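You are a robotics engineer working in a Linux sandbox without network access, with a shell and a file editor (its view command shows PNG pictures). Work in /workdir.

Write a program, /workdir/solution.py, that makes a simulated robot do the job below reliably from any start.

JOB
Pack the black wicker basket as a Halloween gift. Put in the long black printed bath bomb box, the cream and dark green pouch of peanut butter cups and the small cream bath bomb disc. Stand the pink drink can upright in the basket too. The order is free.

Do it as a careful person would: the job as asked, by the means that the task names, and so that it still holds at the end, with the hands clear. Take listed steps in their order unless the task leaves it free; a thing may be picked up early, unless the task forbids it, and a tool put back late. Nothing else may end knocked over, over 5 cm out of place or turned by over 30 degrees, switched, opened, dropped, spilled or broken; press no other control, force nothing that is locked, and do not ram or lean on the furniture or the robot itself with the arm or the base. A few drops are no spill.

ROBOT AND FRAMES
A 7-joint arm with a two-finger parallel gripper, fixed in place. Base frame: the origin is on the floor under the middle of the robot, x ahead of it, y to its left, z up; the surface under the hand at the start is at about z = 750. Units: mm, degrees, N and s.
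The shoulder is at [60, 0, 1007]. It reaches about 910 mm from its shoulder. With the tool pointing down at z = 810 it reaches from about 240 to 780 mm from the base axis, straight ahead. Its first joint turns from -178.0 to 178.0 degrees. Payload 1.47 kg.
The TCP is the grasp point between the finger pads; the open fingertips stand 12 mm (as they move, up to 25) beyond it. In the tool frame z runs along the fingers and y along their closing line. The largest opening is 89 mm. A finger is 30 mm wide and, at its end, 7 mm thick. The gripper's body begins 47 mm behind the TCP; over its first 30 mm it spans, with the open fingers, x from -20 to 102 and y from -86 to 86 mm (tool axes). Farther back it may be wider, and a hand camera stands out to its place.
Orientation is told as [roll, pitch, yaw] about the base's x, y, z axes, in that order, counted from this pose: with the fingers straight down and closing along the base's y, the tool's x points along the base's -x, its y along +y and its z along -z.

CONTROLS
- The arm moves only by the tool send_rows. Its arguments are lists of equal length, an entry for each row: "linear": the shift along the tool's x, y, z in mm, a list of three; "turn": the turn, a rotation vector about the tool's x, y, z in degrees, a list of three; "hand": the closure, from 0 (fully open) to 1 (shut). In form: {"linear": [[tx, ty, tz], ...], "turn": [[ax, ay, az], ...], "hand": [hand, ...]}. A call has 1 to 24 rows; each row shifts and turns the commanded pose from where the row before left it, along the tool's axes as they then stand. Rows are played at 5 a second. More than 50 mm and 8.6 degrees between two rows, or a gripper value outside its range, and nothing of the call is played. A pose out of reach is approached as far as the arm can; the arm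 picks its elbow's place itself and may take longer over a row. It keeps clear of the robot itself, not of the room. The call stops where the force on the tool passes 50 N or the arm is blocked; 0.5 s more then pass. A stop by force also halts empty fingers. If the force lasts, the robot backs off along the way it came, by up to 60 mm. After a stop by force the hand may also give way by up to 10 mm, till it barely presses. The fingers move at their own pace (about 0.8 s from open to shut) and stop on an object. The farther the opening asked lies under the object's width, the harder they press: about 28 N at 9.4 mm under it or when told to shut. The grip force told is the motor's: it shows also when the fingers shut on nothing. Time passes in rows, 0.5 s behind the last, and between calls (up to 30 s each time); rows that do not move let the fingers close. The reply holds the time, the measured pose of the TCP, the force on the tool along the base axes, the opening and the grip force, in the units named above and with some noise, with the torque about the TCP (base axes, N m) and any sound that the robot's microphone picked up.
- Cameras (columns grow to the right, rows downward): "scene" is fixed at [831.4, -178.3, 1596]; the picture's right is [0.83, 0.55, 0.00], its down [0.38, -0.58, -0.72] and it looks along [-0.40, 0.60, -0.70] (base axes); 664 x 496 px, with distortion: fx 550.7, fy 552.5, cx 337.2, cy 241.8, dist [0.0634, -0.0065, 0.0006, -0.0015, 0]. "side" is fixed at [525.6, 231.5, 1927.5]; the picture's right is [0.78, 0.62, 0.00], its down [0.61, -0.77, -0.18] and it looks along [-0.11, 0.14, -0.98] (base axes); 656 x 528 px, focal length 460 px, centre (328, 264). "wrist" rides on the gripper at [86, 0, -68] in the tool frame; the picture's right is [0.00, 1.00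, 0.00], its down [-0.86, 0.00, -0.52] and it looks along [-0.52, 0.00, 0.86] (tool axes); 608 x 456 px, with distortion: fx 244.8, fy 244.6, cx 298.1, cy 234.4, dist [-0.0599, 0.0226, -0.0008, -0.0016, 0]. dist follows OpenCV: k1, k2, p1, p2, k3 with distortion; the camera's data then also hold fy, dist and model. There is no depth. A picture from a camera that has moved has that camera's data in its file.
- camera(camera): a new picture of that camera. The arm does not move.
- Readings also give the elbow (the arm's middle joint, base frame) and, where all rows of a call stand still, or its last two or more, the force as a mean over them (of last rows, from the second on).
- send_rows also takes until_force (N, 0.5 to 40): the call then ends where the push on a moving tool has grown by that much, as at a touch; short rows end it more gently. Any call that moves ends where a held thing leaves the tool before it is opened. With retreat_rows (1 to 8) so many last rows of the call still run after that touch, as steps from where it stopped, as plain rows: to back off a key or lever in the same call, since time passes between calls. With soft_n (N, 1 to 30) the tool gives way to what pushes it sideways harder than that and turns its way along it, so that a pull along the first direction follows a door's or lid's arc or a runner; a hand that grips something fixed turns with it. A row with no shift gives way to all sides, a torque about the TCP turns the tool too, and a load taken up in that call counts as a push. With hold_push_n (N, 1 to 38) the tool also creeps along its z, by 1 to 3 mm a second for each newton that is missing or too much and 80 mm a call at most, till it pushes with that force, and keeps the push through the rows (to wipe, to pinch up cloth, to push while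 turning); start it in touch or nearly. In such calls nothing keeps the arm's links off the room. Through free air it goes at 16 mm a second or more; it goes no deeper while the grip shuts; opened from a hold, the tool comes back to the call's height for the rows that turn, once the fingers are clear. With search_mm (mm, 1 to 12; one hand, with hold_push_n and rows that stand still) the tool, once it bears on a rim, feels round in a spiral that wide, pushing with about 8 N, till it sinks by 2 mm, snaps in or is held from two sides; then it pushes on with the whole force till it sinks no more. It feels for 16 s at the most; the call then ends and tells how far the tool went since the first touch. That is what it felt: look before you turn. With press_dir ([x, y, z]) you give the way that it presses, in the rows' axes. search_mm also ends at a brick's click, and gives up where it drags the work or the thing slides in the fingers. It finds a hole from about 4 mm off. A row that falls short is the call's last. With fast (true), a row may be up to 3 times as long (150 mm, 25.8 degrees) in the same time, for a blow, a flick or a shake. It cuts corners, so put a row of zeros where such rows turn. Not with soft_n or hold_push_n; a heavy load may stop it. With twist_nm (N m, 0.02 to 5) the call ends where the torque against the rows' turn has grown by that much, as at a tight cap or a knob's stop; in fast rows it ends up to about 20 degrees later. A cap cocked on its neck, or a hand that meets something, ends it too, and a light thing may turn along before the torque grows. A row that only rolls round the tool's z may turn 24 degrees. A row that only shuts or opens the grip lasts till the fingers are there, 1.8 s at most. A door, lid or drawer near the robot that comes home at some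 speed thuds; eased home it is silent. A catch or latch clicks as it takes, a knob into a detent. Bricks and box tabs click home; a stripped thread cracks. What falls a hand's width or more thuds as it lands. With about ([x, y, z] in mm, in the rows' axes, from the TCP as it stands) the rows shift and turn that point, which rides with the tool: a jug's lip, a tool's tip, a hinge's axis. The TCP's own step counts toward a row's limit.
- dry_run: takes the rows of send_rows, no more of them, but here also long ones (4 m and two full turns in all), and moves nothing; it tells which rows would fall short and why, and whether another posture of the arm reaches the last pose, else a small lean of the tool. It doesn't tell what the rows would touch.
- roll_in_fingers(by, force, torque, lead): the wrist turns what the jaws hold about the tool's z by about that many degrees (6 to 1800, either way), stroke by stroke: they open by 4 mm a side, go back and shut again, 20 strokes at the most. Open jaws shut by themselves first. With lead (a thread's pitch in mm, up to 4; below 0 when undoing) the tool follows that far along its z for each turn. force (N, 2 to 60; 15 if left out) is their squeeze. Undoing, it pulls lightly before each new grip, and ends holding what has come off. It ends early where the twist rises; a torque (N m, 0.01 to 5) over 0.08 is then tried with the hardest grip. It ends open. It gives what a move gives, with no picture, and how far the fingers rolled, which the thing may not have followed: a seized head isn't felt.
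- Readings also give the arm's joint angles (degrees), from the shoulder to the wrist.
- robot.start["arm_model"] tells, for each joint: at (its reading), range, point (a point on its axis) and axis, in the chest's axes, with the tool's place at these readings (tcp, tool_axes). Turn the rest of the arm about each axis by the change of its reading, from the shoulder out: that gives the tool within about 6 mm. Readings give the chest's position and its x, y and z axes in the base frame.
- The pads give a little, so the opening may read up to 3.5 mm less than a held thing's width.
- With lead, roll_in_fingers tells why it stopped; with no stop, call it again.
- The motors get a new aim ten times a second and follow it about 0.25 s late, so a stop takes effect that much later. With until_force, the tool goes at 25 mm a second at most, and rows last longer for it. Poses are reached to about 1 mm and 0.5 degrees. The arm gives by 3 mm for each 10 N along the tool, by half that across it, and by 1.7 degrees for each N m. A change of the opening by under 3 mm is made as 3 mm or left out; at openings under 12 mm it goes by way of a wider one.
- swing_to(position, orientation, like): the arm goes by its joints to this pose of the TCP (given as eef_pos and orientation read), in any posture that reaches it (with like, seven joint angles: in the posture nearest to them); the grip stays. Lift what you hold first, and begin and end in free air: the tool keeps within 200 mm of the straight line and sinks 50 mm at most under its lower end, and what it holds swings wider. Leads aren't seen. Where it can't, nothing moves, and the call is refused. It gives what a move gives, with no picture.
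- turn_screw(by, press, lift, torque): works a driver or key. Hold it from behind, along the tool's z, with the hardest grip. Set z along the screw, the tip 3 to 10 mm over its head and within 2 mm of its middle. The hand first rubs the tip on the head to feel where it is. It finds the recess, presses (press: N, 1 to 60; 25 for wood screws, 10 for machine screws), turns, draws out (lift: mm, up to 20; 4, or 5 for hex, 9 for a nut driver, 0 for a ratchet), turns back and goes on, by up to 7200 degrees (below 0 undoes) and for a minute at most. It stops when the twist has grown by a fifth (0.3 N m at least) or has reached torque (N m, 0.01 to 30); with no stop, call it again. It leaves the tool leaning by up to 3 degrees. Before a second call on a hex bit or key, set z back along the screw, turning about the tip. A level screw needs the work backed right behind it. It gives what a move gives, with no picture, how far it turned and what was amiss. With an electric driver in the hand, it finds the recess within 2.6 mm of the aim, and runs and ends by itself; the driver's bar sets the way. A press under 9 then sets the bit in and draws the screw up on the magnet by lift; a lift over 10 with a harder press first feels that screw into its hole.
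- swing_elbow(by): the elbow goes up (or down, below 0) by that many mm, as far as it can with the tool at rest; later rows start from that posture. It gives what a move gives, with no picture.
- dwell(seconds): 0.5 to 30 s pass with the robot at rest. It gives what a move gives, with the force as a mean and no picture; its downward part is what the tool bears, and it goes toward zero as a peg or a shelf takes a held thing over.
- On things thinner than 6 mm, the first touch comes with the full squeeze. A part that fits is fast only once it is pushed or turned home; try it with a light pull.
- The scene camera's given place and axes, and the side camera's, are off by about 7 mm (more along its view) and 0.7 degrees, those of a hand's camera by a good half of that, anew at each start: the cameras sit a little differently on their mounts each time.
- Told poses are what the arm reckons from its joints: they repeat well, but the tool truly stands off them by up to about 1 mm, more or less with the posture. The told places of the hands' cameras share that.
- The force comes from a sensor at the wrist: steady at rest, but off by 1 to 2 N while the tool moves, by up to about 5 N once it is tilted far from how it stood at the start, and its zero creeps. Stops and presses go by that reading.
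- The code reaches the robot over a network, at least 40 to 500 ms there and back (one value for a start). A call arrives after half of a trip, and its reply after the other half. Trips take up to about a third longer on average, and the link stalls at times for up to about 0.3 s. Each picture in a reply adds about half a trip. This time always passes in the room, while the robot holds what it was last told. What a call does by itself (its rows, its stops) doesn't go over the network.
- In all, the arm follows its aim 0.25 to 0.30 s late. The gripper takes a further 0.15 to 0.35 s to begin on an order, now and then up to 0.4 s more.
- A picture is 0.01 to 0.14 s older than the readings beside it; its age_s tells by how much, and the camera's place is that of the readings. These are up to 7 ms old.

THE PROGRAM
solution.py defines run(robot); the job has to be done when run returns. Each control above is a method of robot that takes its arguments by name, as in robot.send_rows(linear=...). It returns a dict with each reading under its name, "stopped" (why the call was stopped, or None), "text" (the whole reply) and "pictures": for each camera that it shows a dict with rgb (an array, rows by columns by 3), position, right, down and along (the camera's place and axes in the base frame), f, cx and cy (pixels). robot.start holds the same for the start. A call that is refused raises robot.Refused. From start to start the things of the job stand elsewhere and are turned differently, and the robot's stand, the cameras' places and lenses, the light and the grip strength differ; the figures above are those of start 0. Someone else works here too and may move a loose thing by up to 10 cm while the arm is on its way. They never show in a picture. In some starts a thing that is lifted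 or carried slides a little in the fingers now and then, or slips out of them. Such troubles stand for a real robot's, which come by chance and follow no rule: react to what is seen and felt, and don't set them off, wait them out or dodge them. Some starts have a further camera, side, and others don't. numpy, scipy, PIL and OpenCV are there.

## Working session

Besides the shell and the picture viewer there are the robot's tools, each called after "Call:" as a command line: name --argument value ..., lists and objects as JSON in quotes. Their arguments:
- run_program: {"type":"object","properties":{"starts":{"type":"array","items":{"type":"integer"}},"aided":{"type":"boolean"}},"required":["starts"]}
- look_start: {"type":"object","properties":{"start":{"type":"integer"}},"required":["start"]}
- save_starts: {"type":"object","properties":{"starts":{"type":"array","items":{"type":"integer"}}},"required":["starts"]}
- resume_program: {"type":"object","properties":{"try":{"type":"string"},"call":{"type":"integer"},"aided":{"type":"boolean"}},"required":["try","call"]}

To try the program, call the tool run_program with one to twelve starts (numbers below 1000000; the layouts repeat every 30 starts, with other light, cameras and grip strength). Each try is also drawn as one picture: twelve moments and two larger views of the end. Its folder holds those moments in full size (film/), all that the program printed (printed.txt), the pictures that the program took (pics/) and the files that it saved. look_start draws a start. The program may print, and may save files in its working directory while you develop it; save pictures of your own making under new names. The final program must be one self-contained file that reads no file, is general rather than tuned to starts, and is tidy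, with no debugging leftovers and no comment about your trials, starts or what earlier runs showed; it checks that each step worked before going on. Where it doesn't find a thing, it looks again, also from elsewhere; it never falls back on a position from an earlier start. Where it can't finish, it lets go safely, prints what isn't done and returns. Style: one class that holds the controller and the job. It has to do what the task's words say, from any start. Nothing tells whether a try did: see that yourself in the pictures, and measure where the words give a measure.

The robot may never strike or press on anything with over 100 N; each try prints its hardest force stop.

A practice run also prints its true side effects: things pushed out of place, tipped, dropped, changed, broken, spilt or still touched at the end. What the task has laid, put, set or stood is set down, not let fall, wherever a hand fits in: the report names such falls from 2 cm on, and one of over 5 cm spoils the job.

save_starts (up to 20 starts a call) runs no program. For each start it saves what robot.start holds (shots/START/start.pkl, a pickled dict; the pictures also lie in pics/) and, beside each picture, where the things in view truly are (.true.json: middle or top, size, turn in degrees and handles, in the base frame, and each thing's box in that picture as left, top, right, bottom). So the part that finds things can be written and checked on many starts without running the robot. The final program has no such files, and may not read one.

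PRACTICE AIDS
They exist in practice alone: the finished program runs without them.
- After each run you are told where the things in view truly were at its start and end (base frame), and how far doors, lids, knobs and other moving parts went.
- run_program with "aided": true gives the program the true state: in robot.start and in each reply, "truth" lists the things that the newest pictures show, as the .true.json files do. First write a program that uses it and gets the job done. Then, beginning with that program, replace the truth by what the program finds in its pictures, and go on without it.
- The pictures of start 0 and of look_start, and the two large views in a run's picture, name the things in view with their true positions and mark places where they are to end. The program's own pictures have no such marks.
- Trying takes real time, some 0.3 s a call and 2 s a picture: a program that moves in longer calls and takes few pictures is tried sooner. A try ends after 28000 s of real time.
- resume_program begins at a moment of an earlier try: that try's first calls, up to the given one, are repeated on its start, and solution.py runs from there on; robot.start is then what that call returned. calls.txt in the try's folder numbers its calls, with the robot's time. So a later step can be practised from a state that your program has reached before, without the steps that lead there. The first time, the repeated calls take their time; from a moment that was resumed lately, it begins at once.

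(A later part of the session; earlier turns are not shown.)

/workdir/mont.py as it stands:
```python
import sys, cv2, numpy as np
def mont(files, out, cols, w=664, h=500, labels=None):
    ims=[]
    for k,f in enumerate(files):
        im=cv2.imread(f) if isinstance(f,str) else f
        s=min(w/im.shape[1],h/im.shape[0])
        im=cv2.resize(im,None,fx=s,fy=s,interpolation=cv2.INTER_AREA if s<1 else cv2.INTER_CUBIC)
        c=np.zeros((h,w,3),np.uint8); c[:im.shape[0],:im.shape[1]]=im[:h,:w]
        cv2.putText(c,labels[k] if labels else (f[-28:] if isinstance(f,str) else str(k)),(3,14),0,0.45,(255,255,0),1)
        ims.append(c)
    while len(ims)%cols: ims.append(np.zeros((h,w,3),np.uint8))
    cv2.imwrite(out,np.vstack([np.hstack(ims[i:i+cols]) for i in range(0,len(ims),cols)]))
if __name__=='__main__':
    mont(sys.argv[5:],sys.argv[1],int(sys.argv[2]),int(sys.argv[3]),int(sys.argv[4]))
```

```bash
cd /workdir && sed -n 330,760p core.py
```

```text
        self.things = {}
        self.basket = None
        self.held = None
        self.table = None
        self.clutter = None
        self.skins = {name: skin(parts, 10) for name, parts in SHAPES.items() if name != "basket"}
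        self.handled = Counter()              # how often each thing has been gripped
        self.confirmed = set()                # the things that have been seen in the basket
        self.idle_looks = 0
        self.last_seen = {}
        self.hand_skins = {}
        self.room_map = None

    # ------------------------------------------------------------ pictures

    def look(self):
        """A view from the hand's camera, without what the hand and its load hide."""
        hidden = finger_parts(self.opening) + HAND_BODY[:1]
        return self.make_view("wrist", self.robot.camera(camera="wrist"), [part @ self.rot.T + self.pos for part in hidden])

    def look_at_scene(self):
        return self.make_view("scene", self.robot.camera(camera="scene"))

    def make_view(self, camera, reply, hidden=()):
        """An undistorted picture with its colour classes; hidden are parts that block the view."""
        picture = reply["pictures"][camera]
        lens_matrix = np.array([[picture["f"], 0, picture["cx"]],
                                [0, picture.get("fy", picture["f"]), picture["cy"]], [0, 0, 1]])
        rgb = np.ascontiguousarray(picture["rgb"], np.uint8)
        rgb = cv2.undistort(rgb, lens_matrix, np.array(picture.get("dist", [0] * 5), float))
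        view = Record(camera=camera, rgb=rgb, lens=lens_matrix, hidden=hidden,
                      told_eye=np.array(picture["position"], float),
                      told_axes=np.c_[picture["right"], picture["down"], picture["along"]])
        self.classify(view)
        self.aim(view)
        return view

    def aim(self, view):
        """Set the view's projection from the mount correction, and mask what the hand hides."""
        mount = np.zeros(6) if self.mount is None or view.camera != "wrist" else self.mount
        view.eye = view.told_eye + view.told_axes @ mount[:3]
        view.project = view.lens @ (view.told_axes @ Rotation.from_rotvec(mount[3:], degrees=True).as_matrix()).T
        view.free = (view.rgb.max(axis=2) > 0) & ~self.mask(view, view.hidden, 22 if self.mount is None else 9)

    def classify(self, view):
        """Soft colour classes of the pixels, with the yellow cloth as the reference for the light."""
        rgb = view.rgb.astype(np.float32) + 1
        red, green, blue = rgb.transpose(2, 0, 1)
        yellow = (blue < 0.33 * green) & (green > 0.68 * red) & (green < 1.05 * red) & (red > 70)
        if yellow.sum() > 8000:
            self.cloth_colours[view.camera] = np.median(rgb[yellow], axis=0)
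        cloth_red, cloth_green, _ = map(float, self.cloth_colours.get(view.camera, (190, 155, 15)))
        cast = cloth_green / cloth_red / 0.84
        g, b = green / red / cast, blue / green / cast
        light = np.maximum(red, green) / cloth_red
        view.cloth = ramp(b, 0.55, 0.25) * ramp(g, 0.66, 0.74) * ramp(g, 1.02, 0.95) * ramp(light, 0.3, 0.5)
        view.dark = ramp(light, 0.55, 0.3) * (1 - view.cloth)
        pale = ramp(b, 0.25, 0.55) * ramp(light, 0.3, 0.45)
        view.green = pale * ramp(g - 0.3 * b, 0.74, 0.8) * ramp(red, 250, 235)
        view.cream = pale * ramp(g - 0.17 * b, 0.7, 0.745) * (1 - view.green)
        view.teal = ramp(g, 1.05, 1.2) * ramp(light, 0.65, 0.5) * ramp(light, 0.08, 0.14)
        view.pink = ramp(g - 0.2 * b, 0.65, 0.6) * ramp(b, 0.45, 0.65) * ramp(light, 0.3, 0.45)
        view.orange = ramp(g, 0.72, 0.62) * ramp(b, 0.65, 0.45) * ramp(light, 0.3, 0.45)

    @staticmethod
    def outlines(view, parts):
        """The parts' convex outlines in the picture, in sixteenths of a pixel."""
        outlines = []
        for part in parts:
            q = (part - view.eye) @ view.project.T
            if q[:, 2].max() > 10:
                pixels = q[:, :2] / np.maximum(q[:, 2:], 10)
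                outlines.append(cv2.convexHull(np.round(pixels * 16).astype(np.int32)))
        return outlines

    def mask(self, view, parts, grow=0):
        mask = np.zeros(view.rgb.shape[:2], np.uint8)
        for outline in self.outlines(view, parts):
            cv2.fillConvexPoly(mask, outline, 1, cv2.LINE_8, 4)
        return (cv2.dilate(mask, round_kernel(grow)) if grow else mask) > 0

    @staticmethod
    def on_map(view, image, z, interpolation=cv2.INTER_LINEAR):
        """The image laid onto the map, as if all that it shows were at height z."""
        cell_to_ray = np.c_[[CELL, 0, 0], [0, CELL, 0], np.r_[MAP_ORIGIN, z] - view.eye]
        ahead = view.project[2] @ cell_to_ray
        laid = cv2.warpPerspective(image, view.project @ cell_to_ray, MAP_SIZE,
                                   flags=interpolation | cv2.WARP_INVERSE_MAP)
        return laid * (np.add.outer(ahead[1] * np.arange(MAP_SIZE[1]), ahead[0] * np.arange(MAP_SIZE[0]))
                       + ahead[2] > 10)

    def calibrate(self, views):
        """Correct the camera's mount so that features seen in two views have rays that meet."""
        sift, features = cv2.SIFT_create(1500, contrastThreshold=0.02), []
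        for view in views:
            points, descriptors = sift.detectAndCompute(cv2.cvtColor(view.rgb, cv2.COLOR_RGB2GRAY),
                                                        view.free.astype(np.uint8))
            rays = np.array([[*p.pt, 1] for p in points]).reshape(-1, 3) @ np.linalg.inv(view.lens).T
            features.append((rays, descriptors))
        pairs = []
        for (i, (rays_i, of_i)), (j, (rays_j, of_j)) in itertools.combinations(enumerate(features), 2):
            if min(len(rays_i), len(rays_j)) > 2:
                pairs += [(i, j, *rays_i[a.queryIdx], *rays_j[a.trainIdx])
                          for a, b in cv2.BFMatcher().knnMatch(of_i, of_j, k=2) if a.distance < 0.7 * b.distance]
        if len(pairs) < 60:
            return
        pairs = np.array(pairs)
        first, second = pairs[:, 0].astype(int), pairs[:, 1].astype(int)
        told_axes, told_eyes = np.array([v.told_axes for v in views]), np.array([v.told_eye for v in views])

        def misses(mount):
            axes = told_axes @ Rotation.from_rotvec(mount[3:], degrees=True).as_matrix()
            eyes = told_eyes + told_axes @ mount[:3]
            ray_a = np.einsum("nij,nj->ni", axes[first], pairs[:, 2:5])
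            ray_b = np.einsum("nij,nj->ni", axes[second], pairs[:, 5:8])
            normal_a, normal_b = (np.cross(eyes[second] - eyes[first], ray) for ray in (ray_a, ray_b))
            spread = np.sqrt(dot(normal_a, normal_a) + dot(normal_b, normal_b))
            return views[0].lens[0, 0] * dot(normal_a, ray_b) / spread

        sound = abs(misses(np.zeros(6))) < 4
        likely_size = np.array([4, 4, 4, 0.4, 0.4, 0.4])
        self.mount = least_squares(lambda mount: np.r_[misses(mount)[sound], 0.3 * mount / likely_size],
                                   np.zeros(6), loss="cauchy", f_scale=0.4).x
        for view in views:
            self.aim(view)

    # ------------------------------------------------------------ finding things

    def evidence(self, view, name, inside):
        """Per pixel, how much it speaks for (up to 1) or against (down to -1) showing the thing."""
        def kernel(mm):
            return round_kernel(int(round(mm * view.lens[0, 0] / max(view.eye[2] - TABLE_Z - 100, 120))))

        def in_basket(half_u, half_v, height):
            level = rounded_rectangle(half_u, half_v, 15, TABLE_Z + height - self.basket.pos[2])
            return self.mask(view, [level @ self.basket.rot.T + self.basket.pos])

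        seen, ground = view.free, view.cloth
        if inside:
            others = [part for t in self.things.values() if t.inside and t.name != name for part in parts_of(t)]
            seen = seen & in_basket(171, 121, RIM_HEIGHT) & ~self.mask(view, others, 4)
            ground = np.maximum(view.cloth, view.dark)
        if name == "basket":
            own, gaps = np.maximum(view.dark, view.orange * cv2.dilate(view.dark, round_kernel(3))), 5
            ground = np.maximum(ground, 0.5)
        elif name == "box" and inside:
            seen = seen & in_basket(150, 100, 6)
            prints = cv2.morphologyEx(np.float32(view.dark < 0.9), cv2.MORPH_TOPHAT, kernel(12)) * seen
            own, gaps = cv2.dilate(prints, kernel(9)), 14
        elif name == "box":
            own, gaps = view.dark, 9
        elif name == "can":
            own, gaps = np.minimum(view.pink + view.cream + 0.6 * view.orange * (not inside), 1), 3
        elif name == "pouch":
            own, gaps = np.minimum(view.cream + view.teal, 1), 6
        else:
            own, gaps = view.cream, 0
        own = cv2.morphologyEx(own * seen, cv2.MORPH_CLOSE, kernel(gaps))
        if name != "basket" and not inside:
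            hull = self.mask(view, parts_of(self.basket), 2)
            seen = seen & ~(hull if name == "box" else hull & (own < 0.5))
        value = np.float32((own - (1 - own) * (0.3 + 0.7 * ground)) * seen)
        return Record(view=view, seen=seen, value=value, smooth=cv2.GaussianBlur(value, (0, 0), 1.5))

    def support(self, clues, thing):
        """The evidence summed over the thing's outlines in all views."""
        total, parts = 0.0, visible_parts(thing)
        for clue in clues:
            outlines = self.outlines(clue.view, parts)
            if not outlines:
                continue
            points = np.concatenate(outlines)[:, 0] // 16
            left, top = np.maximum(points.min(axis=0) - 1, 0)
            right, bottom = np.maximum(points.max(axis=0) + 3, 0)
            window = clue.smooth[top:bottom, left:right]
            if window.size:
                cover = np.zeros(window.shape, np.uint8)
                for outline in outlines:
                    cv2.fillConvexPoly(cover, outline - 16 * np.int32([left, top]), 255, cv2.LINE_AA, 4)
                total += float(np.vdot(window, cover)) / 255
        return total

    def refine(self, clues, thing, steps=(8, 4, 2, 1)):
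        """Shift and turn the thing till its outlines have the best support, and rate the fit."""
        turn_per_mm = 57.3 / np.abs(np.concatenate(SHAPES[thing.name]) @ RESTS[thing.name][thing.rest][0].T)[:, :2].max()
        moves = [(1, 0, 0), (-1, 0, 0), (0, 1, 0), (0, -1, 0)]
        if RESTS[thing.name][thing.rest][2] >= 180:
            moves += [(0, 0, turn_per_mm), (0, 0, -turn_per_mm)]
        best = self.support(clues, thing)
        for step in steps:
            for _ in range(12):
                before = best
                for along, across, yaw in moves:
                    tried = placed(thing.name, thing.rest, thing.pos + thing.frame @ [step * along, step * across, 0],
                                   thing.yaw + step * yaw, thing.inside)
                    score = self.support(clues, tried)
                    if score > best + 0.05:
                        thing, best = tried, score
                if best == before:
                    break
        return self.rate(clues, thing)

    def rate(self, clues, thing):
        """Give the thing a quality: its colour within its outlines, and bare ground just outside them."""
        within, around = [], []
        for clue in clues:
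            view, parts = clue.view, visible_parts(thing)
            pixels_per_mm = view.lens[0, 0] / np.linalg.norm(thing.pos - view.eye)
            ring = (self.mask(view, parts, 2 + int(11 * pixels_per_mm))
                    & ~self.mask(view, parts, 1 + int(2 * pixels_per_mm)))
            cover, value = self.mask(view, parts) & clue.seen, clue.value
            if thing.name == "can":    # its metal lid may look dark
                lid = self.mask(view, [circle(27, 57.5) @ thing.rot.T + thing.pos])
                value = np.where(lid, np.maximum(value, 0.5 - 1.5 * view.cloth), value)
            within.append([layer[cover] for layer in (value, view.pink, view.green, view.cloth)])
            around.append(clue.value[ring & clue.seen])
        within, around = np.concatenate(within, axis=1), np.concatenate(around)
        thing.pixels = within.shape[1]
        thing.fill, thing.pink, thing.green, thing.bare = within.sum(axis=1) / (thing.pixels + 20)
        thing.spill = (around + 1).sum() / (2 * len(around) + 1)
        thing.quality = thing.fill - thing.spill
        return thing

    @staticmethod
    def pink_shade(views, can, end):
        """How light the pink is round one end (1 or -1) of the can: its shoulder is lighter than its foot."""
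        ring = np.concatenate([circle(32, end * z) for z in range(43, 54, 2)])
        points, shades = ring @ can.rot.T + can.pos, [0]
        for view in views:
            facing = dot(ring * [1, 1, 0] @ can.rot.T, unit(view.eye - points)) > 12
            q = (points[facing] - view.eye) @ view.project.T
            pixels = np.round(q[:, :2] / np.maximum(q[:, 2:], 10)).astype(int)
            at = tuple(pixels[((pixels >= 0) & (pixels < view.free.shape[::-1])).all(axis=1)].T[::-1])
            shades += list(view.rgb[at][view.free[at] & (view.pink[at] > 0.5), 1])
        return np.median(shades)

    def search(self, views, name, inside):
        """Fits of the thing at its most likely places, on the table or in the basket, best first."""
        clues = [self.evidence(view, name, inside) for view in views]
        region = self.table & (MAP_RADIUS < 1000)
        if name != "basket":
            u, v = self.basket_coordinates(self.basket)
            within = (abs(u) < 160) & (abs(v) < 110)
            region = within if inside else region & ~within
        fits = []
        for rest, (_, height, period) in RESTS[name].items():
            z = (BASKET_FLOOR_Z if inside else TABLE_Z) + height
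            votes = sum(self.on_map(clue.view, clue.value, z) for clue in clues)
            voters = sum(self.on_map(clue.view, clue.seen.astype(np.float32), z) for clue in clues)
            votes = (votes / (voters + 0.5)).astype(np.float32)
            yaws = np.arange(0, min(period, 180), 15)
            matches = np.array([cv2.filter2D(votes, -1, self.footprint_kernel(name, rest, yaw)) for yaw in yaws])
            match = np.where(region, matches.max(axis=0), -9)
            for _ in range(4):
                row, column = np.unravel_index(match.argmax(), match.shape)
                xy, yaw = (MAP_X[row, column], MAP_Y[row, column]), yaws[matches[:, row, column].argmax()]
                fits += [self.refine(clues, placed(name, rest, xy, yaw + flip, inside))
                         for flip in range(0, max(period, 180), 180)]
                match[np.hypot(MAP_X - xy[0], MAP_Y - xy[1]) < 70] = -9
        return sorted(fits, key=lambda fit: -fit.quality)

    @staticmethod
    def footprint_kernel(name, rest, yaw):
        """A filter that answers to the thing's footprint standing out from its surroundings."""
        points = np.concatenate(parts_of(placed(name, rest, (0, 0), yaw)))[:, :2] / CELL
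        half = int(np.abs(points).max()) + 6
        inner = np.zeros((2 * half + 1, 2 * half + 1), np.uint8)
        cv2.fillConvexPoly(inner, cv2.convexHull(np.round(points + half).astype(np.int32)), 1)
        ring = cv2.dilate(inner, round_kernel(5)) - cv2.dilate(inner, round_kernel(1))
        return (inner / inner.sum() - 0.6 * ring / ring.sum()).astype(np.float32)

    @staticmethod
    def basket_coordinates(basket):
        x, y = MAP_X - basket.pos[0], MAP_Y - basket.pos[1]
        return x * basket.frame[0, 0] + y * basket.frame[1, 0], x * basket.frame[0, 1] + y * basket.frame[1, 1]

    def cloth_cells(self, views):
        cells = sum(self.on_map(view, (view.cloth > 0.5) * view.free * np.float32(1), TABLE_Z) for view in views)
        return cv2.morphologyEx((cells > 0.5).astype(np.uint8), cv2.MORPH_OPEN, round_kernel(4)) > 0

    def map_table(self, views):
        table = np.zeros(MAP_X.shape, np.uint8)
        cloth = cv2.findNonZero(self.cloth_cells(views).astype(np.uint8))
        if cloth is not None:
            cv2.fillConvexPoly(table, cv2.convexHull(cloth), 1)
        self.table = table > 0

    def map_clutter(self, views):
        """Heights of whatever else is on the table: columns that no view sees the cloth through."""
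        known = [part for thing in (self.basket, *self.things.values()) for part in parts_of(thing)]
        known += [corners((u - 8, u + 8), (-62, 62), (60, HANDLE_HEIGHT - 70)) @ self.basket.rot.T + self.basket.pos
                  for u in (-180, 180)]
        verdicts = []
        for view in views:
            cloth = cv2.morphologyEx((view.cloth > 0.6).astype(np.uint8), cv2.MORPH_OPEN, round_kernel(2))
            verdicts.append((1 + cloth) * (view.free & ~self.mask(view, known, 4)).astype(np.uint8))
        standing = cv2.erode(self.table.astype(np.uint8), round_kernel(4)) > 0
        self.clutter = np.zeros(MAP_X.shape, np.float32)
        for z in np.arange(TABLE_Z + 10, TABLE_Z + 380, 10):
            standing &= np.max([self.on_map(view, verdict, z, cv2.INTER_NEAREST)
                                for view, verdict in zip(views, verdicts)], axis=0) == 1
            standing = cv2.morphologyEx(standing.astype(np.uint8), cv2.MORPH_OPEN, round_kernel(1)) > 0
            self.clutter[standing] = z + 10

    @staticmethod
    def belief(fit, expected):
        """The fit's quality, less what speaks against it: its colours, lying, being far off or far from expected."""
        near = 0 if expected is None else ramp(np.hypot(*(fit.pos - expected)[:2]), 300, 130)
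        belief = fit.quality + 0.12 * near - 0.2 * ramp(np.hypot(*(fit.pos - SHOULDER)[:2]), 860, 1000)
        if fit.rest == "lying":
            belief -= 0.32 - 0.2 * near
        if fit.name == "can":
            belief -= ramp(fit.pink, 0.5, 0.7) + 0.5 * ramp(fit.pink, 0.1, 0)
        if fit.name == "pouch":
            belief -= ramp(fit.green, 0.25, 0.5)
        return belief

    def find(self, name, table_views, basket_views=()):
        """The most believable fit of the thing on the table or in the basket, or None."""
        fits = self.search(table_views, name, False)
        if name in self.handled:
            fits += self.search(basket_views, name, True)
        best = max(fits, key=lambda fit: self.belief(fit, self.last_seen.get(name)))
        if self.belief(best, self.last_seen.get(name)) < 0.25:
            return None
        self.last_seen[name] = best.pos
        if (name, best.rest) == ("can", "lying"):
            views = basket_views if best.inside else table_views
            if self.pink_shade(views, best, 1) < self.pink_shade(views, best, -1):
                return self.refit(views, placed(name, "lying", best.pos, best.yaw + 180, best.inside))
        return best

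    def refit(self, views, thing):
        return self.refine([self.evidence(view, thing.name, thing.inside) for view in views], thing, (4, 2, 1))

    def survey(self, offset):
        """Look over the whole table, and find the basket, the things and the clutter."""
        edge = np.where(self.table, MAP_RADIUS, np.inf).argmin()
        middle = bearing((MAP_X.flat[edge], MAP_Y.flat[edge]) if self.table.any() else self.pos) + offset
        views, self.scene_views = [], []
        for azimuth, *rest in SURVEY:
            self.swing(*viewpoint(middle + azimuth, *rest))
            views.append(self.look())
            if abs(azimuth) >= 60:
                self.scene_views.append(self.look_at_scene())
        if self.mount is None:
            self.calibrate(views)
        self.map_table(views)
        basket = self.find("basket", views)
        if basket is None:
            raise Setback("the basket was not found")
        self.set_basket(basket)
        basket_views = self.inspect() if self.handled else ()
        self.things = {name: thing for name, thing in self.things.items() if thing.inside}
        for name in ("pouch", "can", "disc", "box"):
            if name not in self.things:
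                fit = self.find(name, views, basket_views)
                if fit:
                    self.things[name] = fit
        self.map_clutter(views)

    def inspect(self):
        """Look into the basket from both ends; forget a new thing that is not in it, and a can that does not stand."""
        views = []
        for side in (-1, 1):
            spot = self.basket.pos + self.basket.frame @ [-40 * side, 0, 0]
            self.swing(*viewpoint(bearing(spot), np.hypot(*(spot - SHOULDER)[:2]), TRAVEL_Z, 15, 90 * side))
            if self.closure:
                self.open_to(FULL_OPENING)
            views.append(self.look())
        self.set_basket(self.refit(views, self.basket))
        for name, thing in list(self.things.items()):
            if thing.inside and (name == "can" or name not in self.confirmed):
                fit = self.refit(views, thing)
                if name == "can":
                    fit = max([fit] + self.search(views, name, True), key=lambda fit: self.belief(fit, thing.pos))
                    sound = fit.rest == "standing" and self.belief(fit, thing.pos) >= 0.25
                else:
                    sound = fit.fill >= 0.2 or (name != "pouch" and fit.pixels < 150)
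                if sound:
                    self.confirmed.add(name)
                else:
                    del self.things[name]
        return views

    def check_unmoved(self, things):
        """Make sure that the scene camera sees no more cloth within the things' outlines than it did in the survey."""
        views = [self.look_at_scene()] + self.scene_views
        cloths = [cv2.morphologyEx(np.uint8(view.cloth > 0.5), cv2.MORPH_OPEN, round_kernel(2)) for view in views]
        for thing in things:
            outline = self.mask(views[0], parts_of(thing))
            now, *before = (cloth[outline].sum() / (outline.sum() + 1) for cloth in cloths)
            if now > max(before) + (0.04 if thing.name == "basket" else 0.3):
                raise Setback(f"the {TITLES[thing.name]} has been moved")

    def set_basket(self, fit):
        """Take the basket's new pose, with its y axis away from the robot; its contents go along."""
        old = self.basket
        flip = 180 if dot(fit.frame[:, 1], fit.pos - SHOULDER if old is None else old.frame[:, 1]) < 0 else 0
        self.basket = new = placed("basket", "standing", fit.pos, fit.yaw + flip)
        for name, thing in self.things.items():
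            if thing.inside:
                xy = new.pos + new.frame @ old.frame.T @ (thing.pos - old.pos)
                self.things[name] = placed(name, thing.rest, xy, thing.yaw + new.yaw - old.yaw, True)

    # ------------------------------------------------------------ planning

    def map_room(self, without):
        """For each layer, how far each cell is from whatever reaches up into that layer."""
        heights = self.clutter.copy()
        u, v = np.abs(self.basket_coordinates(self.basket))
        wall = np.maximum.reduce([u - 158, v - 108, (u + v - 256) * 0.7])
        walled = (u < 187) & (v < 137) & (wall > -2)
        heights[(u < 187) & (v < 137)] = 0
        heights[walled] = TABLE_Z + RIM_HEIGHT * ramp(wall[walled], -4, 11)
        heights[(abs(u - 180) < 11) & (v < 62)] = TABLE_Z + HANDLE_HEIGHT
        for name, thing in self.things.items():
            if name != without:
                points = self.skins[name] @ thing.rot.T + thing.pos
                tops = np.zeros(heights.shape, np.float32)
                np.maximum.at(tops, tuple(to_cells(points).T[::-1]), points[:, 2])
                heights = np.maximum(heights, cv2.morphologyEx(tops, cv2.MORPH_CLOSE, np.ones((5, 5))))
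        layers = [cv2.distanceTransform(np.uint8(heights < TABLE_Z + LEVEL * (k - 1)), cv2.DIST_L2, 5)
                  for k in range(LEVELS)]
        self.room_map = np.uint8(CELL * (np.clip(layers, 0.5, 25) - 0.5))

    def room_cells(self, points):
        """The points' places in the flattened room map."""
        cells = to_cells(points).clip(60, np.array(MAP_SIZE) - 61)
        layer = ((points[..., 2] - TABLE_Z) / LEVEL).astype(np.int32).clip(1, LEVELS - 1)
        return (layer * MAP_SIZE[1] + cells[..., 1]) * MAP_SIZE[0] + cells[..., 0]
```

```bash
cd /workdir && sed -n 760,1202p core.py
```

```text
        return (layer * MAP_SIZE[1] + cells[..., 1]) * MAP_SIZE[0] + cells[..., 0]

    def room(self, points):
        """The least sideways distance from the points to an obstacle."""
        return float(self.room_map.ravel()[self.room_cells(points)].min())

    def hand_skin(self, opening):
        if opening not in self.hand_skins:
            self.hand_skins[opening] = np.r_[skin(HAND_BODY, 16), skin(finger_parts(opening), 9)]
        return self.hand_skins[opening]

    def arm_room(self, path, opening):
        """The room for the hand, the wrist and the forearm's underside along a path."""
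        wrist = posture(*path)[1]
        forearm = np.concatenate([(SHOULDER + wrist * [share, share, 1])[:, None] + circle(45, -45 + 100 * (1 - share))
                                  for share in (1, 0.85, 0.7)], axis=1)
        return min(self.room(swept(self.hand_skin(opening), path)), self.room(forearm))

    def grips(self, thing):
        """The reachable grips on the thing that leave room for the open hand, cheapest first."""
        deeper = min(8 * self.handled["pouch"], 22) * (thing.name == "pouch")    # its top sags once it has been gripped
        found = []
        for kind in GRIPS.get((thing.name, thing.rest), ()):
            for tilt in kind.tilts:
                tilted = turn("y", tilt) @ HAND_DOWN
                height = max(kind.height - deeper, kind.top + 7 - (np.concatenate(HAND_BODY) @ tilted[2]).min(),
                             3 - (np.concatenate(finger_parts(kind.width)) @ tilted[2]).min())
                if height > kind.height + kind.slack:
                    continue
                yaw, lean, skew, along = np.array(list(itertools.product(kind.yaws, kind.leans, kind.skews, kind.along))).T
                square = thing.frame @ turn("z", yaw[:, None]) @ tilted
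                rot = thing.frame @ turn("xz", np.c_[lean, yaw + skew]) @ tilted
                offset = np.outer(along, thing.frame[:, 0]) + (thing.ground + height - thing.pos[2]) * UP
                pos = thing.pos + offset
                cost = (0.5 * abs(tilt) + 2 * abs(lean) + abs(skew) + 15 * ((lean != 0) | (skew != 0))
                        + 0.6 * abs(along) + height - kind.height + deeper + 0.1 * abs(posture(pos, rot)[0][:, 6])
                        + 200 * (thing.name == "can" and kind.ends == "lying"))
                for k in np.flatnonzero(reachable(pos, rot) & reachable(pos - 50 * rot[..., 2], rot)):
                    hold = Record(name=thing.name, width=kind.width, rest=kind.ends, rot=square[k].T @ thing.rot,
                                  pos=-square[k].T @ offset[k], lean=rot[k].T @ square[k])
                    found.append(Record(cost=cost[k], pos=pos[k], rot=rot[k], opening=kind.opening, hold=hold,
                                        tilt=tilt, lean=lean[k] + skew[k]))
        return sorted(found, key=lambda grip: grip.cost)

    @staticmethod
    def approach(pos, rot):
        """The path from the travelling height to a grip; its last five poses run along the fingers."""
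        rots = np.tile(rot, (5, 1, 1))
        last = drawn_in(pos - np.outer([100, 75, 50, 25, 0], rot[:, 2]), rots), rots
        return joined(backward(upward(last[0][0], rot, TRAVEL_Z)), last)

    def slot(self, name):
        u, v, yaw = SLOTS[name]
        return placed(name, "standing", self.basket.pos + self.basket.frame @ [u, v, 0], self.basket.yaw + yaw, True)

    def packed(self, name):
        thing = self.things.get(name)
        return thing is not None and thing.inside and (name != "can" or thing.rest == "standing")

    def places(self, hold, inside):
        """The best spots for the held thing in the basket or on the table, at different turns, cheapest first."""
        name, rooms, found = hold.name, self.room_map.ravel(), []
        unclaimed = np.ones(MAP_X.shape, np.uint8)
        for other in SLOTS:
            if other != name and not self.packed(other):
                cv2.fillConvexPoly(unclaimed, cv2.convexHull(to_cells(np.concatenate(parts_of(self.slot(other))))), 0)
        to_claims = CELL * cv2.distanceTransform(unclaimed, cv2.DIST_L2, 5).clip(0, 9).ravel()
        u, v = np.abs(self.basket_coordinates(self.basket))
        if inside:
            wish, wanted, spots = self.slot(name), 20, np.flatnonzero((u < 150) & (v < 100))
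            spins = range(0, 360, 15) if name in ("disc", "can") else (0, 180, -9, 171, 9, 189)
        else:
            wish, wanted, spins = placed(name, "standing", self.last_seen[name], 0), 90, range(0, 360, 20)
            spots = np.flatnonzero((cv2.erode(np.uint8(self.table), round_kernel(30)) > 0) & ((u > 200) | (v > 150))
                                   & (MAP_RADIUS < 720) & (MAP_X % 20 == 0) & (MAP_Y % 20 == 0))
        column, row = to_cells(wish.pos)
        home = row * MAP_SIZE[0] + column
        moves = (spots - home)[:, None]
        shifts = np.c_[MAP_X.flat[spots] - MAP_X.flat[home], MAP_Y.flat[spots] - MAP_Y.flat[home], 0 * spots]
        for spin in spins:
            target = placed(name, hold.rest, wish.pos, wish.yaw + spin, inside)
            rot = target.rot @ hold.rot.T
            pos = target.pos - rot @ hold.pos
            own = np.unique(self.room_cells(self.skins[name] @ target.rot.T + target.pos))
            cost = (0.2 * np.linalg.norm(shifts, axis=1) + squeeze(rooms[moves + own].min(axis=1), wanted)
                    + squeeze(to_claims[moves + np.unique(own % MAP_X.size)].min(axis=1) + 1, 14))
            kept = np.argsort(cost)[:500]
            cost, poses = cost[kept], [(pos, rot)]
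            if name == "can" and hold.rest == "lying":
                poses.append((target.pos + target.frame @ RAISING_GRIP[0], target.frame @ RAISING_GRIP[1]))
            for at, axes in poses:
                hand = np.unique(self.room_cells(self.hand_skin(self.release_opening(hold)) @ axes.T + at))
                tool = at + shifts[kept], np.tile(axes, (len(kept), 1, 1))
                cost += (squeeze(rooms[moves[kept] + hand].min(axis=1), 0.65 * wanted)
                         + np.where(reachable(*tool), 0.1 * abs(posture(*tool)[0][:, 6]), np.inf))
            if np.isfinite(cost).any():
                shift = shifts[kept[cost.argmin()]]
                found.append(Record(cost=cost.min(), pos=pos + shift, rot=rot,
                                    thing=placed(name, hold.rest, target.pos + shift, target.yaw, inside)))
        return sorted(found, key=lambda place: place.cost)[:4]

    @staticmethod
    def release_opening(hold):
        """The pouch springs back and follows the fingers, so they open fully for it."""
        return FULL_OPENING if hold.name == "pouch" else hold.width + 14

    def carry(self, pos, rot, hold, place):
        """The cheapest way up, across and down from a tool pose to a place; None if there is none."""
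        load = self.skins[hold.name] @ hold.rot.T + hold.pos
        gap = CARRY_GAP + 12 * (hold.name == "pouch")
        lowest = max(pos[2], place.pos[2] + gap + (RIM_HEIGHT + 8 if place.thing.inside else 20))
        best = Record(cost=np.inf)
        for long_way in (False, True):
            for extra in range(0, 130, 16):
                cost = 0.15 * extra + 20 * long_way
                if cost >= best.cost:
                    break
                up, down = upward(pos, rot, lowest + extra), backward(upward(place.pos, place.rot, lowest + extra))
                over = across((up[0][-1], rot), (down[0][0], place.rot), long_way)
                whole = joined(up, over, down)
                if not reachable(*whole).all() or np.abs(np.diff(posture(*whole)[0], axis=0)).max() > 40:
                    break
                cost += (squeeze(self.room(swept(load, over) - gap * UP), 30)
                         + squeeze(self.room(swept(load, down)), 8)
                         + squeeze(self.room(swept(np.r_[load, load @ hold.lean.T], up)[min(2, len(up[0]) - 1):]) + 2, 14))
                if cost < best.cost:
                    cost += squeeze(self.arm_room(whole, hold.width), 8)
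                if cost < best.cost:
                    best = Record(cost=cost, up=up, over=over, down=down, place=place, gap=gap)
        return best

    def kept_low(self, carry, hold):
        """The carry's way up and across, rising only where something is in the way: what slips then falls less."""
        load = self.skins[hold.name] @ hold.rot.T + hold.pos
        (up, _), (over, rots) = carry.up, carry.over
        drops = np.zeros(len(over))
        for k in range(len(over)):
            for drop in np.arange(10, (drops[k - 1] if k else over[0, 2] - up[0, 2] - CARRY_GAP) + 1, 10):
                step = over[k:k + 2] - drop * UP, rots[k:k + 2]
                if (self.room(swept(load, step) - (carry.gap - LEVEL) * UP) < 30
                        or self.arm_room(step, hold.width) < 30 or not reachable(*step).all()):
                    break
                drops[k] = drop
        below = up[:, 2] < over[0, 2] - drops[0] - 5
        levels = np.c_[np.r_[drops[0], drops[:-1]], np.r_[drops[:-1], 0]].ravel()
        return joined((up[below], carry.up[1][below]),
                      (over.repeat(2, axis=0) - np.outer(levels, UP), rots.repeat(2, axis=0)))

    def plan_carry(self, pos, rot, hold, places, limit=np.inf):
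        best = None
        for place in places:
            if place.cost >= limit - 10:
                break
            carry = self.carry(pos, rot, hold, place)
            if place.cost + carry.cost < limit:
                best, limit = carry, place.cost + carry.cost
                best.cost = limit
        return best

    def plan_grip(self, thing, inside):
        """The cheapest grip on the thing with which it can also be carried and set down."""
        best, limit, places = None, np.inf, {}
        for grip in self.grips(thing):
            if grip.cost >= limit - 20:
                break
            if inside and thing.name == "can" and grip.hold.rest == "lying":
                continue
            grip.room = self.arm_room(self.approach(grip.pos, grip.rot), grip.opening)
            cost = grip.cost + squeeze(grip.room, 24)
            if cost >= limit - 20:
                continue
            kind = (grip.hold.width, *np.round(grip.hold.pos), *np.round(grip.hold.rot[:, 2], 2))
            if kind not in places:
                places[kind] = self.places(grip.hold, inside)
            carry = self.plan_carry(grip.pos, grip.rot, grip.hold, places[kind], limit - cost)
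            if carry:
                best, limit = grip, cost + carry.cost
                best.total, best.carry, best.pick, best.inside = limit, carry, cost, inside
        return best

    def plan_tipping(self, box):
        """The best pose for pressing on a long edge of the lying box, to tip it up over that edge."""
        best, limit = None, np.inf
        for side, lean, tilt, along in itertools.product((0, 180), (10, 20), (0, -12, 12, -24, 24), (0, -40, 40)):
            frame = box.frame @ turn("z", side)
            rot = frame @ turn("y", tilt) @ turn("x", -lean) @ turn("z", -90) @ HAND_DOWN
            tips = np.concatenate(finger_parts(TIPPING_OPENING)) @ rot.T
            edge = tips[np.argmin(tips @ (frame[:, 1] + UP))]
            pos = box.pos + frame @ [along, 42, 20] - edge
            path = joined(self.approach(pos, rot), (pos + TIPPING_ARC @ frame.T, np.tile(rot, (len(TIPPING_ARC), 1, 1))))
            stood = placed("box", "standing", box.pos + 65 * frame[:, 1], box.yaw)
            if not reachable(*path).all() or not self.table[tuple(to_cells(box.pos + 130 * frame[:, 1])[::-1])]:
                continue
            room = min(self.arm_room(path, TIPPING_OPENING), self.room(self.skins["box"] @ stood.rot.T + stood.pos))
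            cost = 2 * lean + 2 * abs(tilt) + 0.5 * abs(along) + squeeze(room, 40)
            if cost < limit:
                best, limit = Record(pos=pos, rot=rot, opening=TIPPING_OPENING, room=room, side=side, hold=None), cost
        return best

    def plan(self, thing):
        """How to get the thing into the basket or, failing that, into a better pose on the table."""
        self.map_room(thing.name)
        if (thing.name, thing.rest) == ("box", "lying"):
            return self.plan_tipping(thing)
        return self.plan_grip(thing, inside=True) or self.plan_grip(thing, inside=False)

    def choose(self):
        """The next thing to pack and its grip; a neighbour that hems it in goes first."""
        first, *others = [self.things[name] for name in SLOTS if name in self.things and not self.packed(name)]
        grip = self.plan(first)
        for other in sorted(others, key=lambda thing: np.linalg.norm(thing.pos - first.pos)):
            if grip is None or (grip.room < 16 and np.linalg.norm(other.pos - first.pos) < 170):
                other_grip = self.plan(other)
                if other_grip:
                    return other, other_grip
        if grip is None:
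            raise Setback(f"there is no way to grip and carry the {TITLES[first.name]}")
        return first, grip

    # ------------------------------------------------------------ moving

    def note(self, reply):
        self.reply = reply
        self.pos = np.array(reply["eef_pos"], float)
        self.rot = turn("xyz", reply["orientation"]) @ HAND_DOWN
        self.opening = float(np.clip(reply["opening"], 0, FULL_OPENING))
        return reply

    def follow(self, path, step=40, **guard):
        """Move through the path's poses; returns why the move was stopped, or None."""
        rows, pos, rot = [], self.pos, self.rot
        for goal, goal_rot in zip(*path):
            swing = Rotation.from_matrix(rot.T @ goal_rot).as_rotvec(degrees=True)
            count = int(np.ceil(max(np.linalg.norm(goal - pos) / step, np.linalg.norm(swing) / 8) - 1e-6))
            for k in range(count):
                axes = rot @ Rotation.from_rotvec(swing * k / count, degrees=True).as_matrix()
                rows.append(((axes.T @ (goal - pos) / count).tolist(), (swing / count).tolist()))
            pos, rot = goal, goal_rot
        for first in range(0, len(rows), 24):
            linear, turns = map(list, zip(*rows[first:first + 24]))
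            self.note(self.robot.send_rows(linear=linear, turn=turns, hand=[self.closure] * len(linear), **guard))
            if self.reply["stopped"]:
                return self.reply["stopped"]
        if np.linalg.norm(self.pos - pos) > 8:
            raise Setback("the arm fell short of a pose")
        return None

    def travel(self, path, **options):
        """Follow a path on which nothing should be touched or lost."""
        stop = self.follow(path, **options)
        if stop:
            raise Setback(stop)

    def swing(self, pos, rot):
        """Bring the empty hand to a pose high above the table."""
        if self.pos[2] < TRAVEL_Z - 10:
            self.travel(upward(self.pos, self.rot, TRAVEL_Z))
        angles = Rotation.from_matrix(rot @ HAND_DOWN).as_euler("xyz", degrees=True)
        try:
            self.note(self.robot.swing_to(position=pos.tolist(), orientation=angles.tolist(),
                                          like=posture(pos, rot)[0].tolist()))
        except self.robot.Refused:
            ways = [across((self.pos, self.rot), (pos, rot), long_way) for long_way in (False, True)]
            self.travel(min(ways, key=lambda way: np.abs(posture(*way)[0][:, 6]).max()))
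        if self.reply["stopped"]:
            raise Setback(self.reply["stopped"])

    def open_to(self, opening):
        self.closure = 1 - opening / FULL_OPENING
        for _ in range(3):
            if not self.note(self.robot.send_rows(linear=[[0, 0, 0]], turn=[[0, 0, 0]], hand=[self.closure]))["stopped"]:
                break

    def load(self):
        """The downward force on the resting tool."""
        return -self.note(self.robot.dwell(seconds=0.6))["mean force"][2]

    # ------------------------------------------------------------ the job

    def holding(self):
        return self.held is not None and self.opening > 0.5 and abs(self.opening - self.held.width) < 7

    def recheck(self, thing):
        """The thing's pose as the hand's camera sees it now, provided that it is still about there."""
        fit = self.refit([self.look()], thing)
        along, sideways, _ = thing.frame.T @ (fit.pos - thing.pos)
        is_long = thing.name in ("box", "pouch")
        if (abs(along) > (35 if is_long else 14) or abs(sideways) > 14 or fit.bare > 0.3
                or abs(fit.yaw - thing.yaw) > (12 if is_long else 25)):
            raise Setback(f"the {TITLES[thing.name]} is not where it was")
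        xy = thing.pos + thing.frame @ [0 if is_long else along, sideways, 0]
        return placed(thing.name, thing.rest, xy, fit.yaw, thing.inside)

    def draw_near(self, thing, grip):
        """Bring the open hand over the thing and look; returns the thing as seen, and the path to the grip on it."""
        path = self.approach(grip.pos, grip.rot)
        self.swing(path[0][0], grip.rot)
        self.open_to(grip.opening)
        self.travel(part_of(path, 0, -4))
        seen = self.recheck(thing)
        spin = seen.frame @ thing.frame.T
        return seen, self.approach(seen.pos + spin @ (grip.pos - thing.pos), spin @ grip.rot)

    def tip_up(self, box, grip):
        """The lying box is too wide for the fingers: press on its edge and pull it over till it stands."""
        box, path = self.draw_near(box, grip)
        pos, rot = path[0][-1], path[1][-1]
        self.travel(joined(part_of(path, -5, -1), ([pos + 8 * UP], [rot])), until_force=5)
        self.recheck(box)
        self.idle_looks = 0
        if self.follow(([pos - 7 * UP], [rot]), step=1, until_force=5):
            arc = self.pos + TIPPING_ARC @ (box.frame @ turn("z", grip.side)).T
            self.follow((arc[:-1], [rot] * len(arc)))
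            self.follow((arc[-1:], [rot]), step=5)

    def pick_up(self, thing, grip):
        """Come down on the thing, looking on the way, and close the fingers on it."""
        seen, path = self.draw_near(thing, grip)
        try:
            self.travel(part_of(path, -5, -2), until_force=5)
            self.recheck(seen)
            self.travel(part_of(path, -2, None), until_force=5)
            if self.rate([self.evidence(self.look(), seen.name, seen.inside)], seen).bare > 0.35:
                raise Setback(f"the {TITLES[thing.name]} is not between the fingers")
            self.check_unmoved([self.basket] + [t for t in self.things.values() if not t.inside and t is not thing])
            self.held = grip.hold
            self.handled[thing.name] += 1
            self.idle_looks = 0
            del self.things[thing.name]
            self.open_to(0)
            if not self.holding():
                self.open_to(grip.opening)
                self.held = None
                raise Setback(f"the fingers did not close on the {TITLES[thing.name]}")
        except Setback:
            self.follow(([path[0][-5]], [path[1][-5]]), step=15)
            raise

    def put_down(self, inside):
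        """Carry the held thing into the basket or to a free spot on the table, and let go of it there."""
        hold, title = self.held, TITLES[self.held.name]
        carry = self.plan_carry(self.pos, self.rot, hold, self.places(hold, inside))
        if carry is None:
            raise Setback(f"there is no way to set the {title} down")
        path = self.kept_low(carry, hold)
        self.travel(part_of(path, 0, 2), step=13)
        self.travel(part_of(path, 2, None), step=28)
        if not self.holding():
            raise Setback(f"the {title} has left the fingers")
        if inside:
            self.check_unmoved([self.basket])
        laden = self.load()
        self.lower(carry)
        self.things[hold.name], self.last_seen[hold.name] = carry.place.thing, carry.place.thing.pos
        self.let_go(laden)

    def let_go(self, laden):
        """Open and rise. The pouch's seal can catch on a finger; if its weight stays there, dip the hand to unhook it."""
        hold, pos, rot = self.held, self.pos, self.rot
        self.open_to(self.release_opening(hold))
        self.held = None
        for dip in (0, 15, 30, 45, 45):
            self.travel(upward(self.pos, rot, pos[2] + 50), step=13)
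            if hold.name != "pouch" or self.load() < laden - 1.3:
                break
            self.follow(([pos - dip * UP], [rot]), step=5, until_force=6)

    def lower(self, carry):
        """Lower the held thing till it rests. A touch that comes early counts only if it comes again."""
        place, touch = carry.place, np.inf
        high = carry.down[0][:, 2] > place.pos[2] + 40
        stop = self.follow((carry.down[0][high], carry.down[1][high]), until_force=5)
        for _ in range(6):
            if stop and "left the tool" in stop:
                raise Setback(stop)
            below = carry.down[0][:, 2] < self.pos[2] - 5
            stop = self.follow(joined((carry.down[0][below], carry.down[1][below]),
                                      ([place.pos - 10 * UP], [place.rot])), step=3, until_force=3)
            if self.pos[2] < place.pos[2] + 4 or abs(self.pos[2] - touch) < 2.5:
                break
            touch = self.pos[2]
        if self.pos[2] > place.pos[2] + 42 or not self.holding():
            raise Setback(f"the {TITLES[self.held.name]} did not come to rest where it should")

    def recover(self):
        """After a setback: stand what is still in the hand on the table, and open the hand."""
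        if self.held:
            self.note(self.robot.dwell(seconds=1))
            self.last_seen[self.held.name] = self.pos
            if self.holding():
                try:
                    self.put_down(inside=False)
                except (Setback, self.robot.Refused):
                    if self.holding():
                        self.follow(([self.pos * [1, 1, 0] + TABLE_Z * UP], [self.rot]), until_force=4)
                        self.open_to(self.release_opening(self.held))
            self.held = None
        if self.pos[2] < TRAVEL_Z - 10:
            self.follow(upward(self.pos, self.rot, TRAVEL_Z), step=20)
        self.open_to(FULL_OPENING)

    def pack_found(self):
        """Pack every thing whose place is known, checking the basket after each."""
        while not all(self.packed(name) for name in self.things):
            thing, grip = self.choose()
            self.map_room(thing.name)
            if grip.hold is None:
                self.tip_up(thing, grip)
                raise Setback(f"the {TITLES[thing.name]} had to be tipped up first")
            self.pick_up(thing, grip)
            self.put_down(grip.inside)
            if not grip.inside:
                raise Setback(f"the {TITLES[thing.name]} had to be set down for another grip")
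            known = list(self.things)
            self.inspect()
            for name in known:
                if name not in self.things:
                    raise Setback(f"the {TITLES[name]} is not seen where it was put")

    def pack(self):
        """Do the job; after each setback, look afresh. Give up when three looks in a row lead to no grip."""
        self.map_table([self.make_view(camera, self.robot.start) for camera in self.robot.start["pictures"]])
        for attempt in range(14):
            self.idle_looks += 1
            try:
                self.survey((0, 8, -8)[attempt % 3])
                self.pack_found()
                missing = [TITLES[name] for name in SLOTS if name not in self.things]
                if not missing:
                    print("The basket is packed.")
                    return
                raise Setback("not found: " + ", ".join(missing))
            except (Setback, self.robot.Refused) as setback:
                print(f"Setback: {setback}.")
                with contextlib.suppress(Setback, self.robot.Refused):
                    self.recover()
            if self.idle_looks >= 3:
                break
        print("Not packed:", ", ".join(TITLES[name] for name in SLOTS if not self.packed(name)))


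def run(robot):
    BasketPacker(robot).pack()
```

```bash
cd /workdir && cat tail.py t_rec.py off.py; ls; ls runs 2>/dev/null | tail -30
```

```text
# ================= development logging (not part of the final program)
import pickle, time, traceback
np.set_printoptions(precision=1, suppress=True, linewidth=220)
TRUE = dict(disc='bath bomb disc', can='drink can', box='black bath bomb box', pouch='pouch of peanut butter cups', basket='boo basket')
RESUMED = ['can', 'box', 'disc', 'pouch']
class Spy:
    def __init__(s, r):
        s.r = r; s.Refused = r.Refused; s.start = r.start; s.th = {}; s.f = open('log.txt', 'w'); s.n = 0; s.t = 0; s.p = None; s.see(r.start); s.views = []
    def log(s, *a): print('[%d %.0fs]' % (s.n, s.t), *a, file=s.f, flush=True)
    def see(s, r):
        s.t = r.get('t', s.t); s.p = r.get('eef_pos', s.p)
        for t in r.get('truth', []):
            o = s.th.get(t['name'])
            if o and 'centre' in t and not any(w in t['name'] for w in ('tag', 'flap', 'wrapped', 'candy', 'spider', 'socks')) and t['name'] != getattr(s, 'busy', None) and np.linalg.norm(np.subtract(o['centre'], t['centre'])) > 5:
                s.log('MOVED', t['name'], o['centre'], o.get('yaw'), '->', t['centre'], t.get('yaw'), t.get('tilt'), 'tcp', s.p)
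            s.th[t['name']] = t
    def __getattr__(s, k):
        if k == 'busy': raise AttributeError
        def f(**kw):
            s.n += 1
            r = getattr(s.r, k)(**kw); s.see(r)
            if r.get('stopped'): s.log('STOP', k, r['stopped'].replace('the force on the tool changed by as much as was asked', 'FORCE').split(';')[0][10:], r.get('eef_pos'), r.get('force'), 'open', r.get('opening'))
            if 'heard' in r.get('text', ''): s.log('SOUND', r['text'][r['text'].index('heard') - 20:][:80].replace(chr(10), ' '))
            return r
        return f
class Dev(BasketPacker):
    def err(s, f):
        t = s.robot.th.get(TRUE[f.name]); o = '%s %s%s %s y%.0f q%.2f-%.2f bare%.2f px%d' % (f.name, f.rest[0], ' in' if f.inside else '', np.round(f.pos[:2]), f.yaw, f.fill, f.spill, f.bare, f.pixels)
        if f.name == 'can': o += ' pink%.2f' % f.pink
        if f.name == 'pouch': o += ' green%.2f' % f.green
        if t: o += ' ERR %s yaw %s tilt %s z %s' % ((f.pos[:2] - t['centre'][:2]) @ f.frame[:2, :2], None if 'yaw' not in t else round(wrap(f.yaw - t['yaw'], 180)), t.get('tilt'), t['centre'][2])
        return o
    def look(s):
        v = super().look(); s.robot.views.append(dict(n=s.robot.n, pos=s.pos, rot=s.rot, opening=s.opening, held=s.held, mount=s.mount, things=dict(s.things), basket=s.basket, truth=dict(s.robot.th), reply={k: v for k, v in s.reply.items() if k not in ('pictures', 'truth')}))
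        return v
    def search(s, views, name, inside):
        F = super().search(views, name, inside); s.cands = getattr(s, 'cands', []) + F; return F
    def find(s, name, *views):
        s.cands = []; e = s.last_seen.get(name); f = super().find(name, *views); C = sorted(s.cands, key=lambda c: -s.belief(c, e)); b = C[0]
        o = [c for c in C if c.rest != b.rest or np.linalg.norm(c.pos - b.pos) > 60][:1]
        s.robot.log('find' if f else 'NOTFOUND', s.err(b), 'belief %.2f' % s.belief(b, e), *['next %.2f %s %s' % (s.belief(c, e), c.rest, c.pos[:2]) for c in o]); return f
    def rate(s, clues, thing):
        f = super().rate(clues, thing)
        if traceback.extract_stack()[-2].name == 'pick_up': s.robot.log('last', s.err(f))
        return f
    def refine(s, clues, thing, steps=(8, 4, 2, 1)):
        f = super().refine(clues, thing, steps)
        if steps[0] != 8: s.robot.log('refit', len(clues), s.err(f), 'shift %.0f turn %.0f' % (np.linalg.norm(f.pos - thing.pos), f.yaw - thing.yaw))
        return f
    def choose(s):
        t0 = time.time(); s.robot.busy = None; t, g = super().choose()
        if g.hold is None: s.robot.log('PLAN tip', g.side, g.room, np.round(g.rot[:, 2], 2)); s.robot.busy = TRUE['box']; return t, g
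        s.robot.log('PLAN', 'uv', (s.basket.frame.T @ (g.carry.place.thing.pos - s.basket.pos))[:2], t.name, t.rest, 'in' if g.inside else 'TABLE', g.hold.rest[0], 'tilt', g.tilt, 'lean', g.lean, 'w', g.hold.width, 'room', g.room, 'cost %.0f %.0f' % (g.cost, g.total), 'j', np.round(posture(g.pos, g.rot)[0]), '%.0fs' % (time.time() - t0))
        return t, g
    def state(s):
        o = 'tcp %s open %.1f gf %.0f j %s' % (s.pos, s.opening, s.reply['grasp_force'], np.round(s.reply['joint angles']))
        t = s.robot.th.get(getattr(s.robot, 'busy', None))
        if t: o += ' | at %s tilt %s' % (t['centre'], t.get('tilt'))
        if t and s.held: o += ' slide %s' % (s.rot.T @ (t['centre'] - s.pos) - s.held.pos)
        return o
    def lower(s, carry):
        s.robot.log('lower', s.state()); super().lower(carry)
    def inspect(s):
        if getattr(s, 'aimed', None) == 'pouch': s.robot.log('after', s.state(), s.reply['force'])
        return super().inspect()
    def kept_low(s, carry, hold):
        p = super().kept_low(carry, hold); z = np.round(p[0][:, 2] - p[0][0, 2]); d = np.linalg.norm(np.diff(p[0][:, :2], axis=0), axis=1)
        s.robot.log('LOW', *['%d:%d' % (h, d[z[1:] == h].sum()) for h in np.unique(z) if d[z[1:] == h].sum() > 10]); return p
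    def check_unmoved(s, things):
        v = s.look_at_scene(); s.look_at_scene = lambda: v; V = [v] + s.scene_views
        C = [cv2.morphologyEx(np.uint8(x.cloth > 0.5), cv2.MORPH_OPEN, round_kernel(2)) for x in V]
        s.robot.log('unmoved', *['%s %s' % (t.name, ' '.join('%.3f' % (c[m].sum() / (m.sum() + 1)) for c in C)) for t in things for m in [s.mask(v, parts_of(t))]])
        try: super().check_unmoved(things)
        finally: del s.look_at_scene
    def open_to(s, opening):
        if opening == 0 and getattr(s, 'aimed', None): s.robot.busy = TRUE[s.aimed]
        super().open_to(opening)
        if opening == 0 or s.held: s.robot.log('open_to', opening, s.state())
    def pink_shade(s, views, can, end):
        v = super().pink_shade(views, can, end); s.robot.log('shade', end, round(can.yaw), v); return v
    def load(s):
        v = super().load(); s.robot.log('load %.1f' % v, s.pos[2]); return v
    def pick_up(s, thing, grip):
        s.aimed = thing.name; return super().pick_up(thing, grip)
def run(robot):
    spy = Spy(robot); d = Dev(spy); t0 = time.time()
    if robot.start.get('t', 0) > 1: d.handled.update(RESUMED)
    import builtins
    globals()['print'] = lambda *a, **k: builtins.print(*a, **k) if k else (spy.log('PRINT', *a), builtins.print(*[str(x)[:90] for x in a]))
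    try: d.pack()
    except Exception: spy.log(traceback.format_exc()); builtins.print(traceback.format_exc()[-300:])
    spy.log('END real %.0f' % (time.time() - t0))
    plain = lambda o: {k: plain(v) for k, v in o.items()} if isinstance(o, dict) else o
    pickle.dump(spy.views, open('views.pkl', 'wb'))
    if d.clutter is not None: cv2.imwrite('clutter.png', np.clip((d.clutter - 750) * .7, 0, 255).astype(np.uint8)[::-1])
from off import *
b,M=load('runs/009_start9')
MM=[m for m in M if 202<=m['n']<=226]; V=[view(b,m,m['mount']) for m in MM]; b.map_table(V); b.set_basket(b.find('basket',V))
for n in ('pouch','can','box'):
    b.last_seen[n]=np.array(MM[-1]['truth'][NAMES[n]]['centre'],float); f=b.things[n]=b.find(n,V); print(n,f.rest,f.pos,f.yaw,f.topside,b.last_seen[n],MM[-1]['truth'][NAMES[n]])
b.map_clutter(V)
for n in ('can','box'):
    t0=time.time(); g=b.plan(b.things[n]); print(n,time.time()-t0,g and {k:v for k,v in vars(g).items() if k in('pos','room','side','tilt','inside','total')}, g and g.rot[:,2], g and g.hold and (g.hold.rest,g.carry.place.pos,g.carry.place.rot[:,2]))
import sys,time,importlib
from lib import *
import core
from core import *
from mont import mont
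TRUE=NAMES
class Fake: pass
def load(d):
    M=pickle.load(open(d+'/views.pkl','rb')); F=sorted(glob.glob(d+'/pics/*wrist.png'))[1:]
    assert len(M)==len(F),(d,len(M),len(F))
    for m,f in zip(M,F): m['file']=f
    r=Fake(); r.start=M[0]['reply']; return BasketPacker(r),M
def view(b,m,mount='run'):
    b.note(m['reply']); b.held=m['held']; p=loadpic(m['file']); b.robot.camera=lambda camera:{'pictures':{'wrist':p}}
    if not isinstance(mount,str): b.mount=mount
    return b.look()
def true(m,n):
    t=m['truth'][NAMES[n]]; return t
cache
calib.pkl
calib.py
colstat.py
core.py
core_v0.py
core_v1.py
core_v2.py
core_v3.py
exp_base.py
exp_box.py
exp_lie.py
exp_pouch.py
f.sh
fitshape.py
geo.py
hullshape.py
key.sh
lib.py
mk.sh
mont.py
off.py
pics
runs
sets.py
shots
solution.py
start0
summ.py
t_10.py
t_can.py
t_col.py
t_exp.py
t_find.py
t_lie.py
t_ov.py
t_perc.py
t_plan.py
t_plan2.py
t_pouch.py
t_rec.py
t_top.py
tail.py
v
010_start6
011_start12
011_start13
011_start14
011_start16
011_start17
011_start18
011_start19
011_start20
012_start12
013_start13
013_start2
013_start25
013_start8
014_start10
015_start8
016_start10
017_start10
018_start10
019_start10
020_start10
021_start10
022_start10
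023_start10
024_start8
025_start8
026_start8
027_start8
028_start8
029_start9
```

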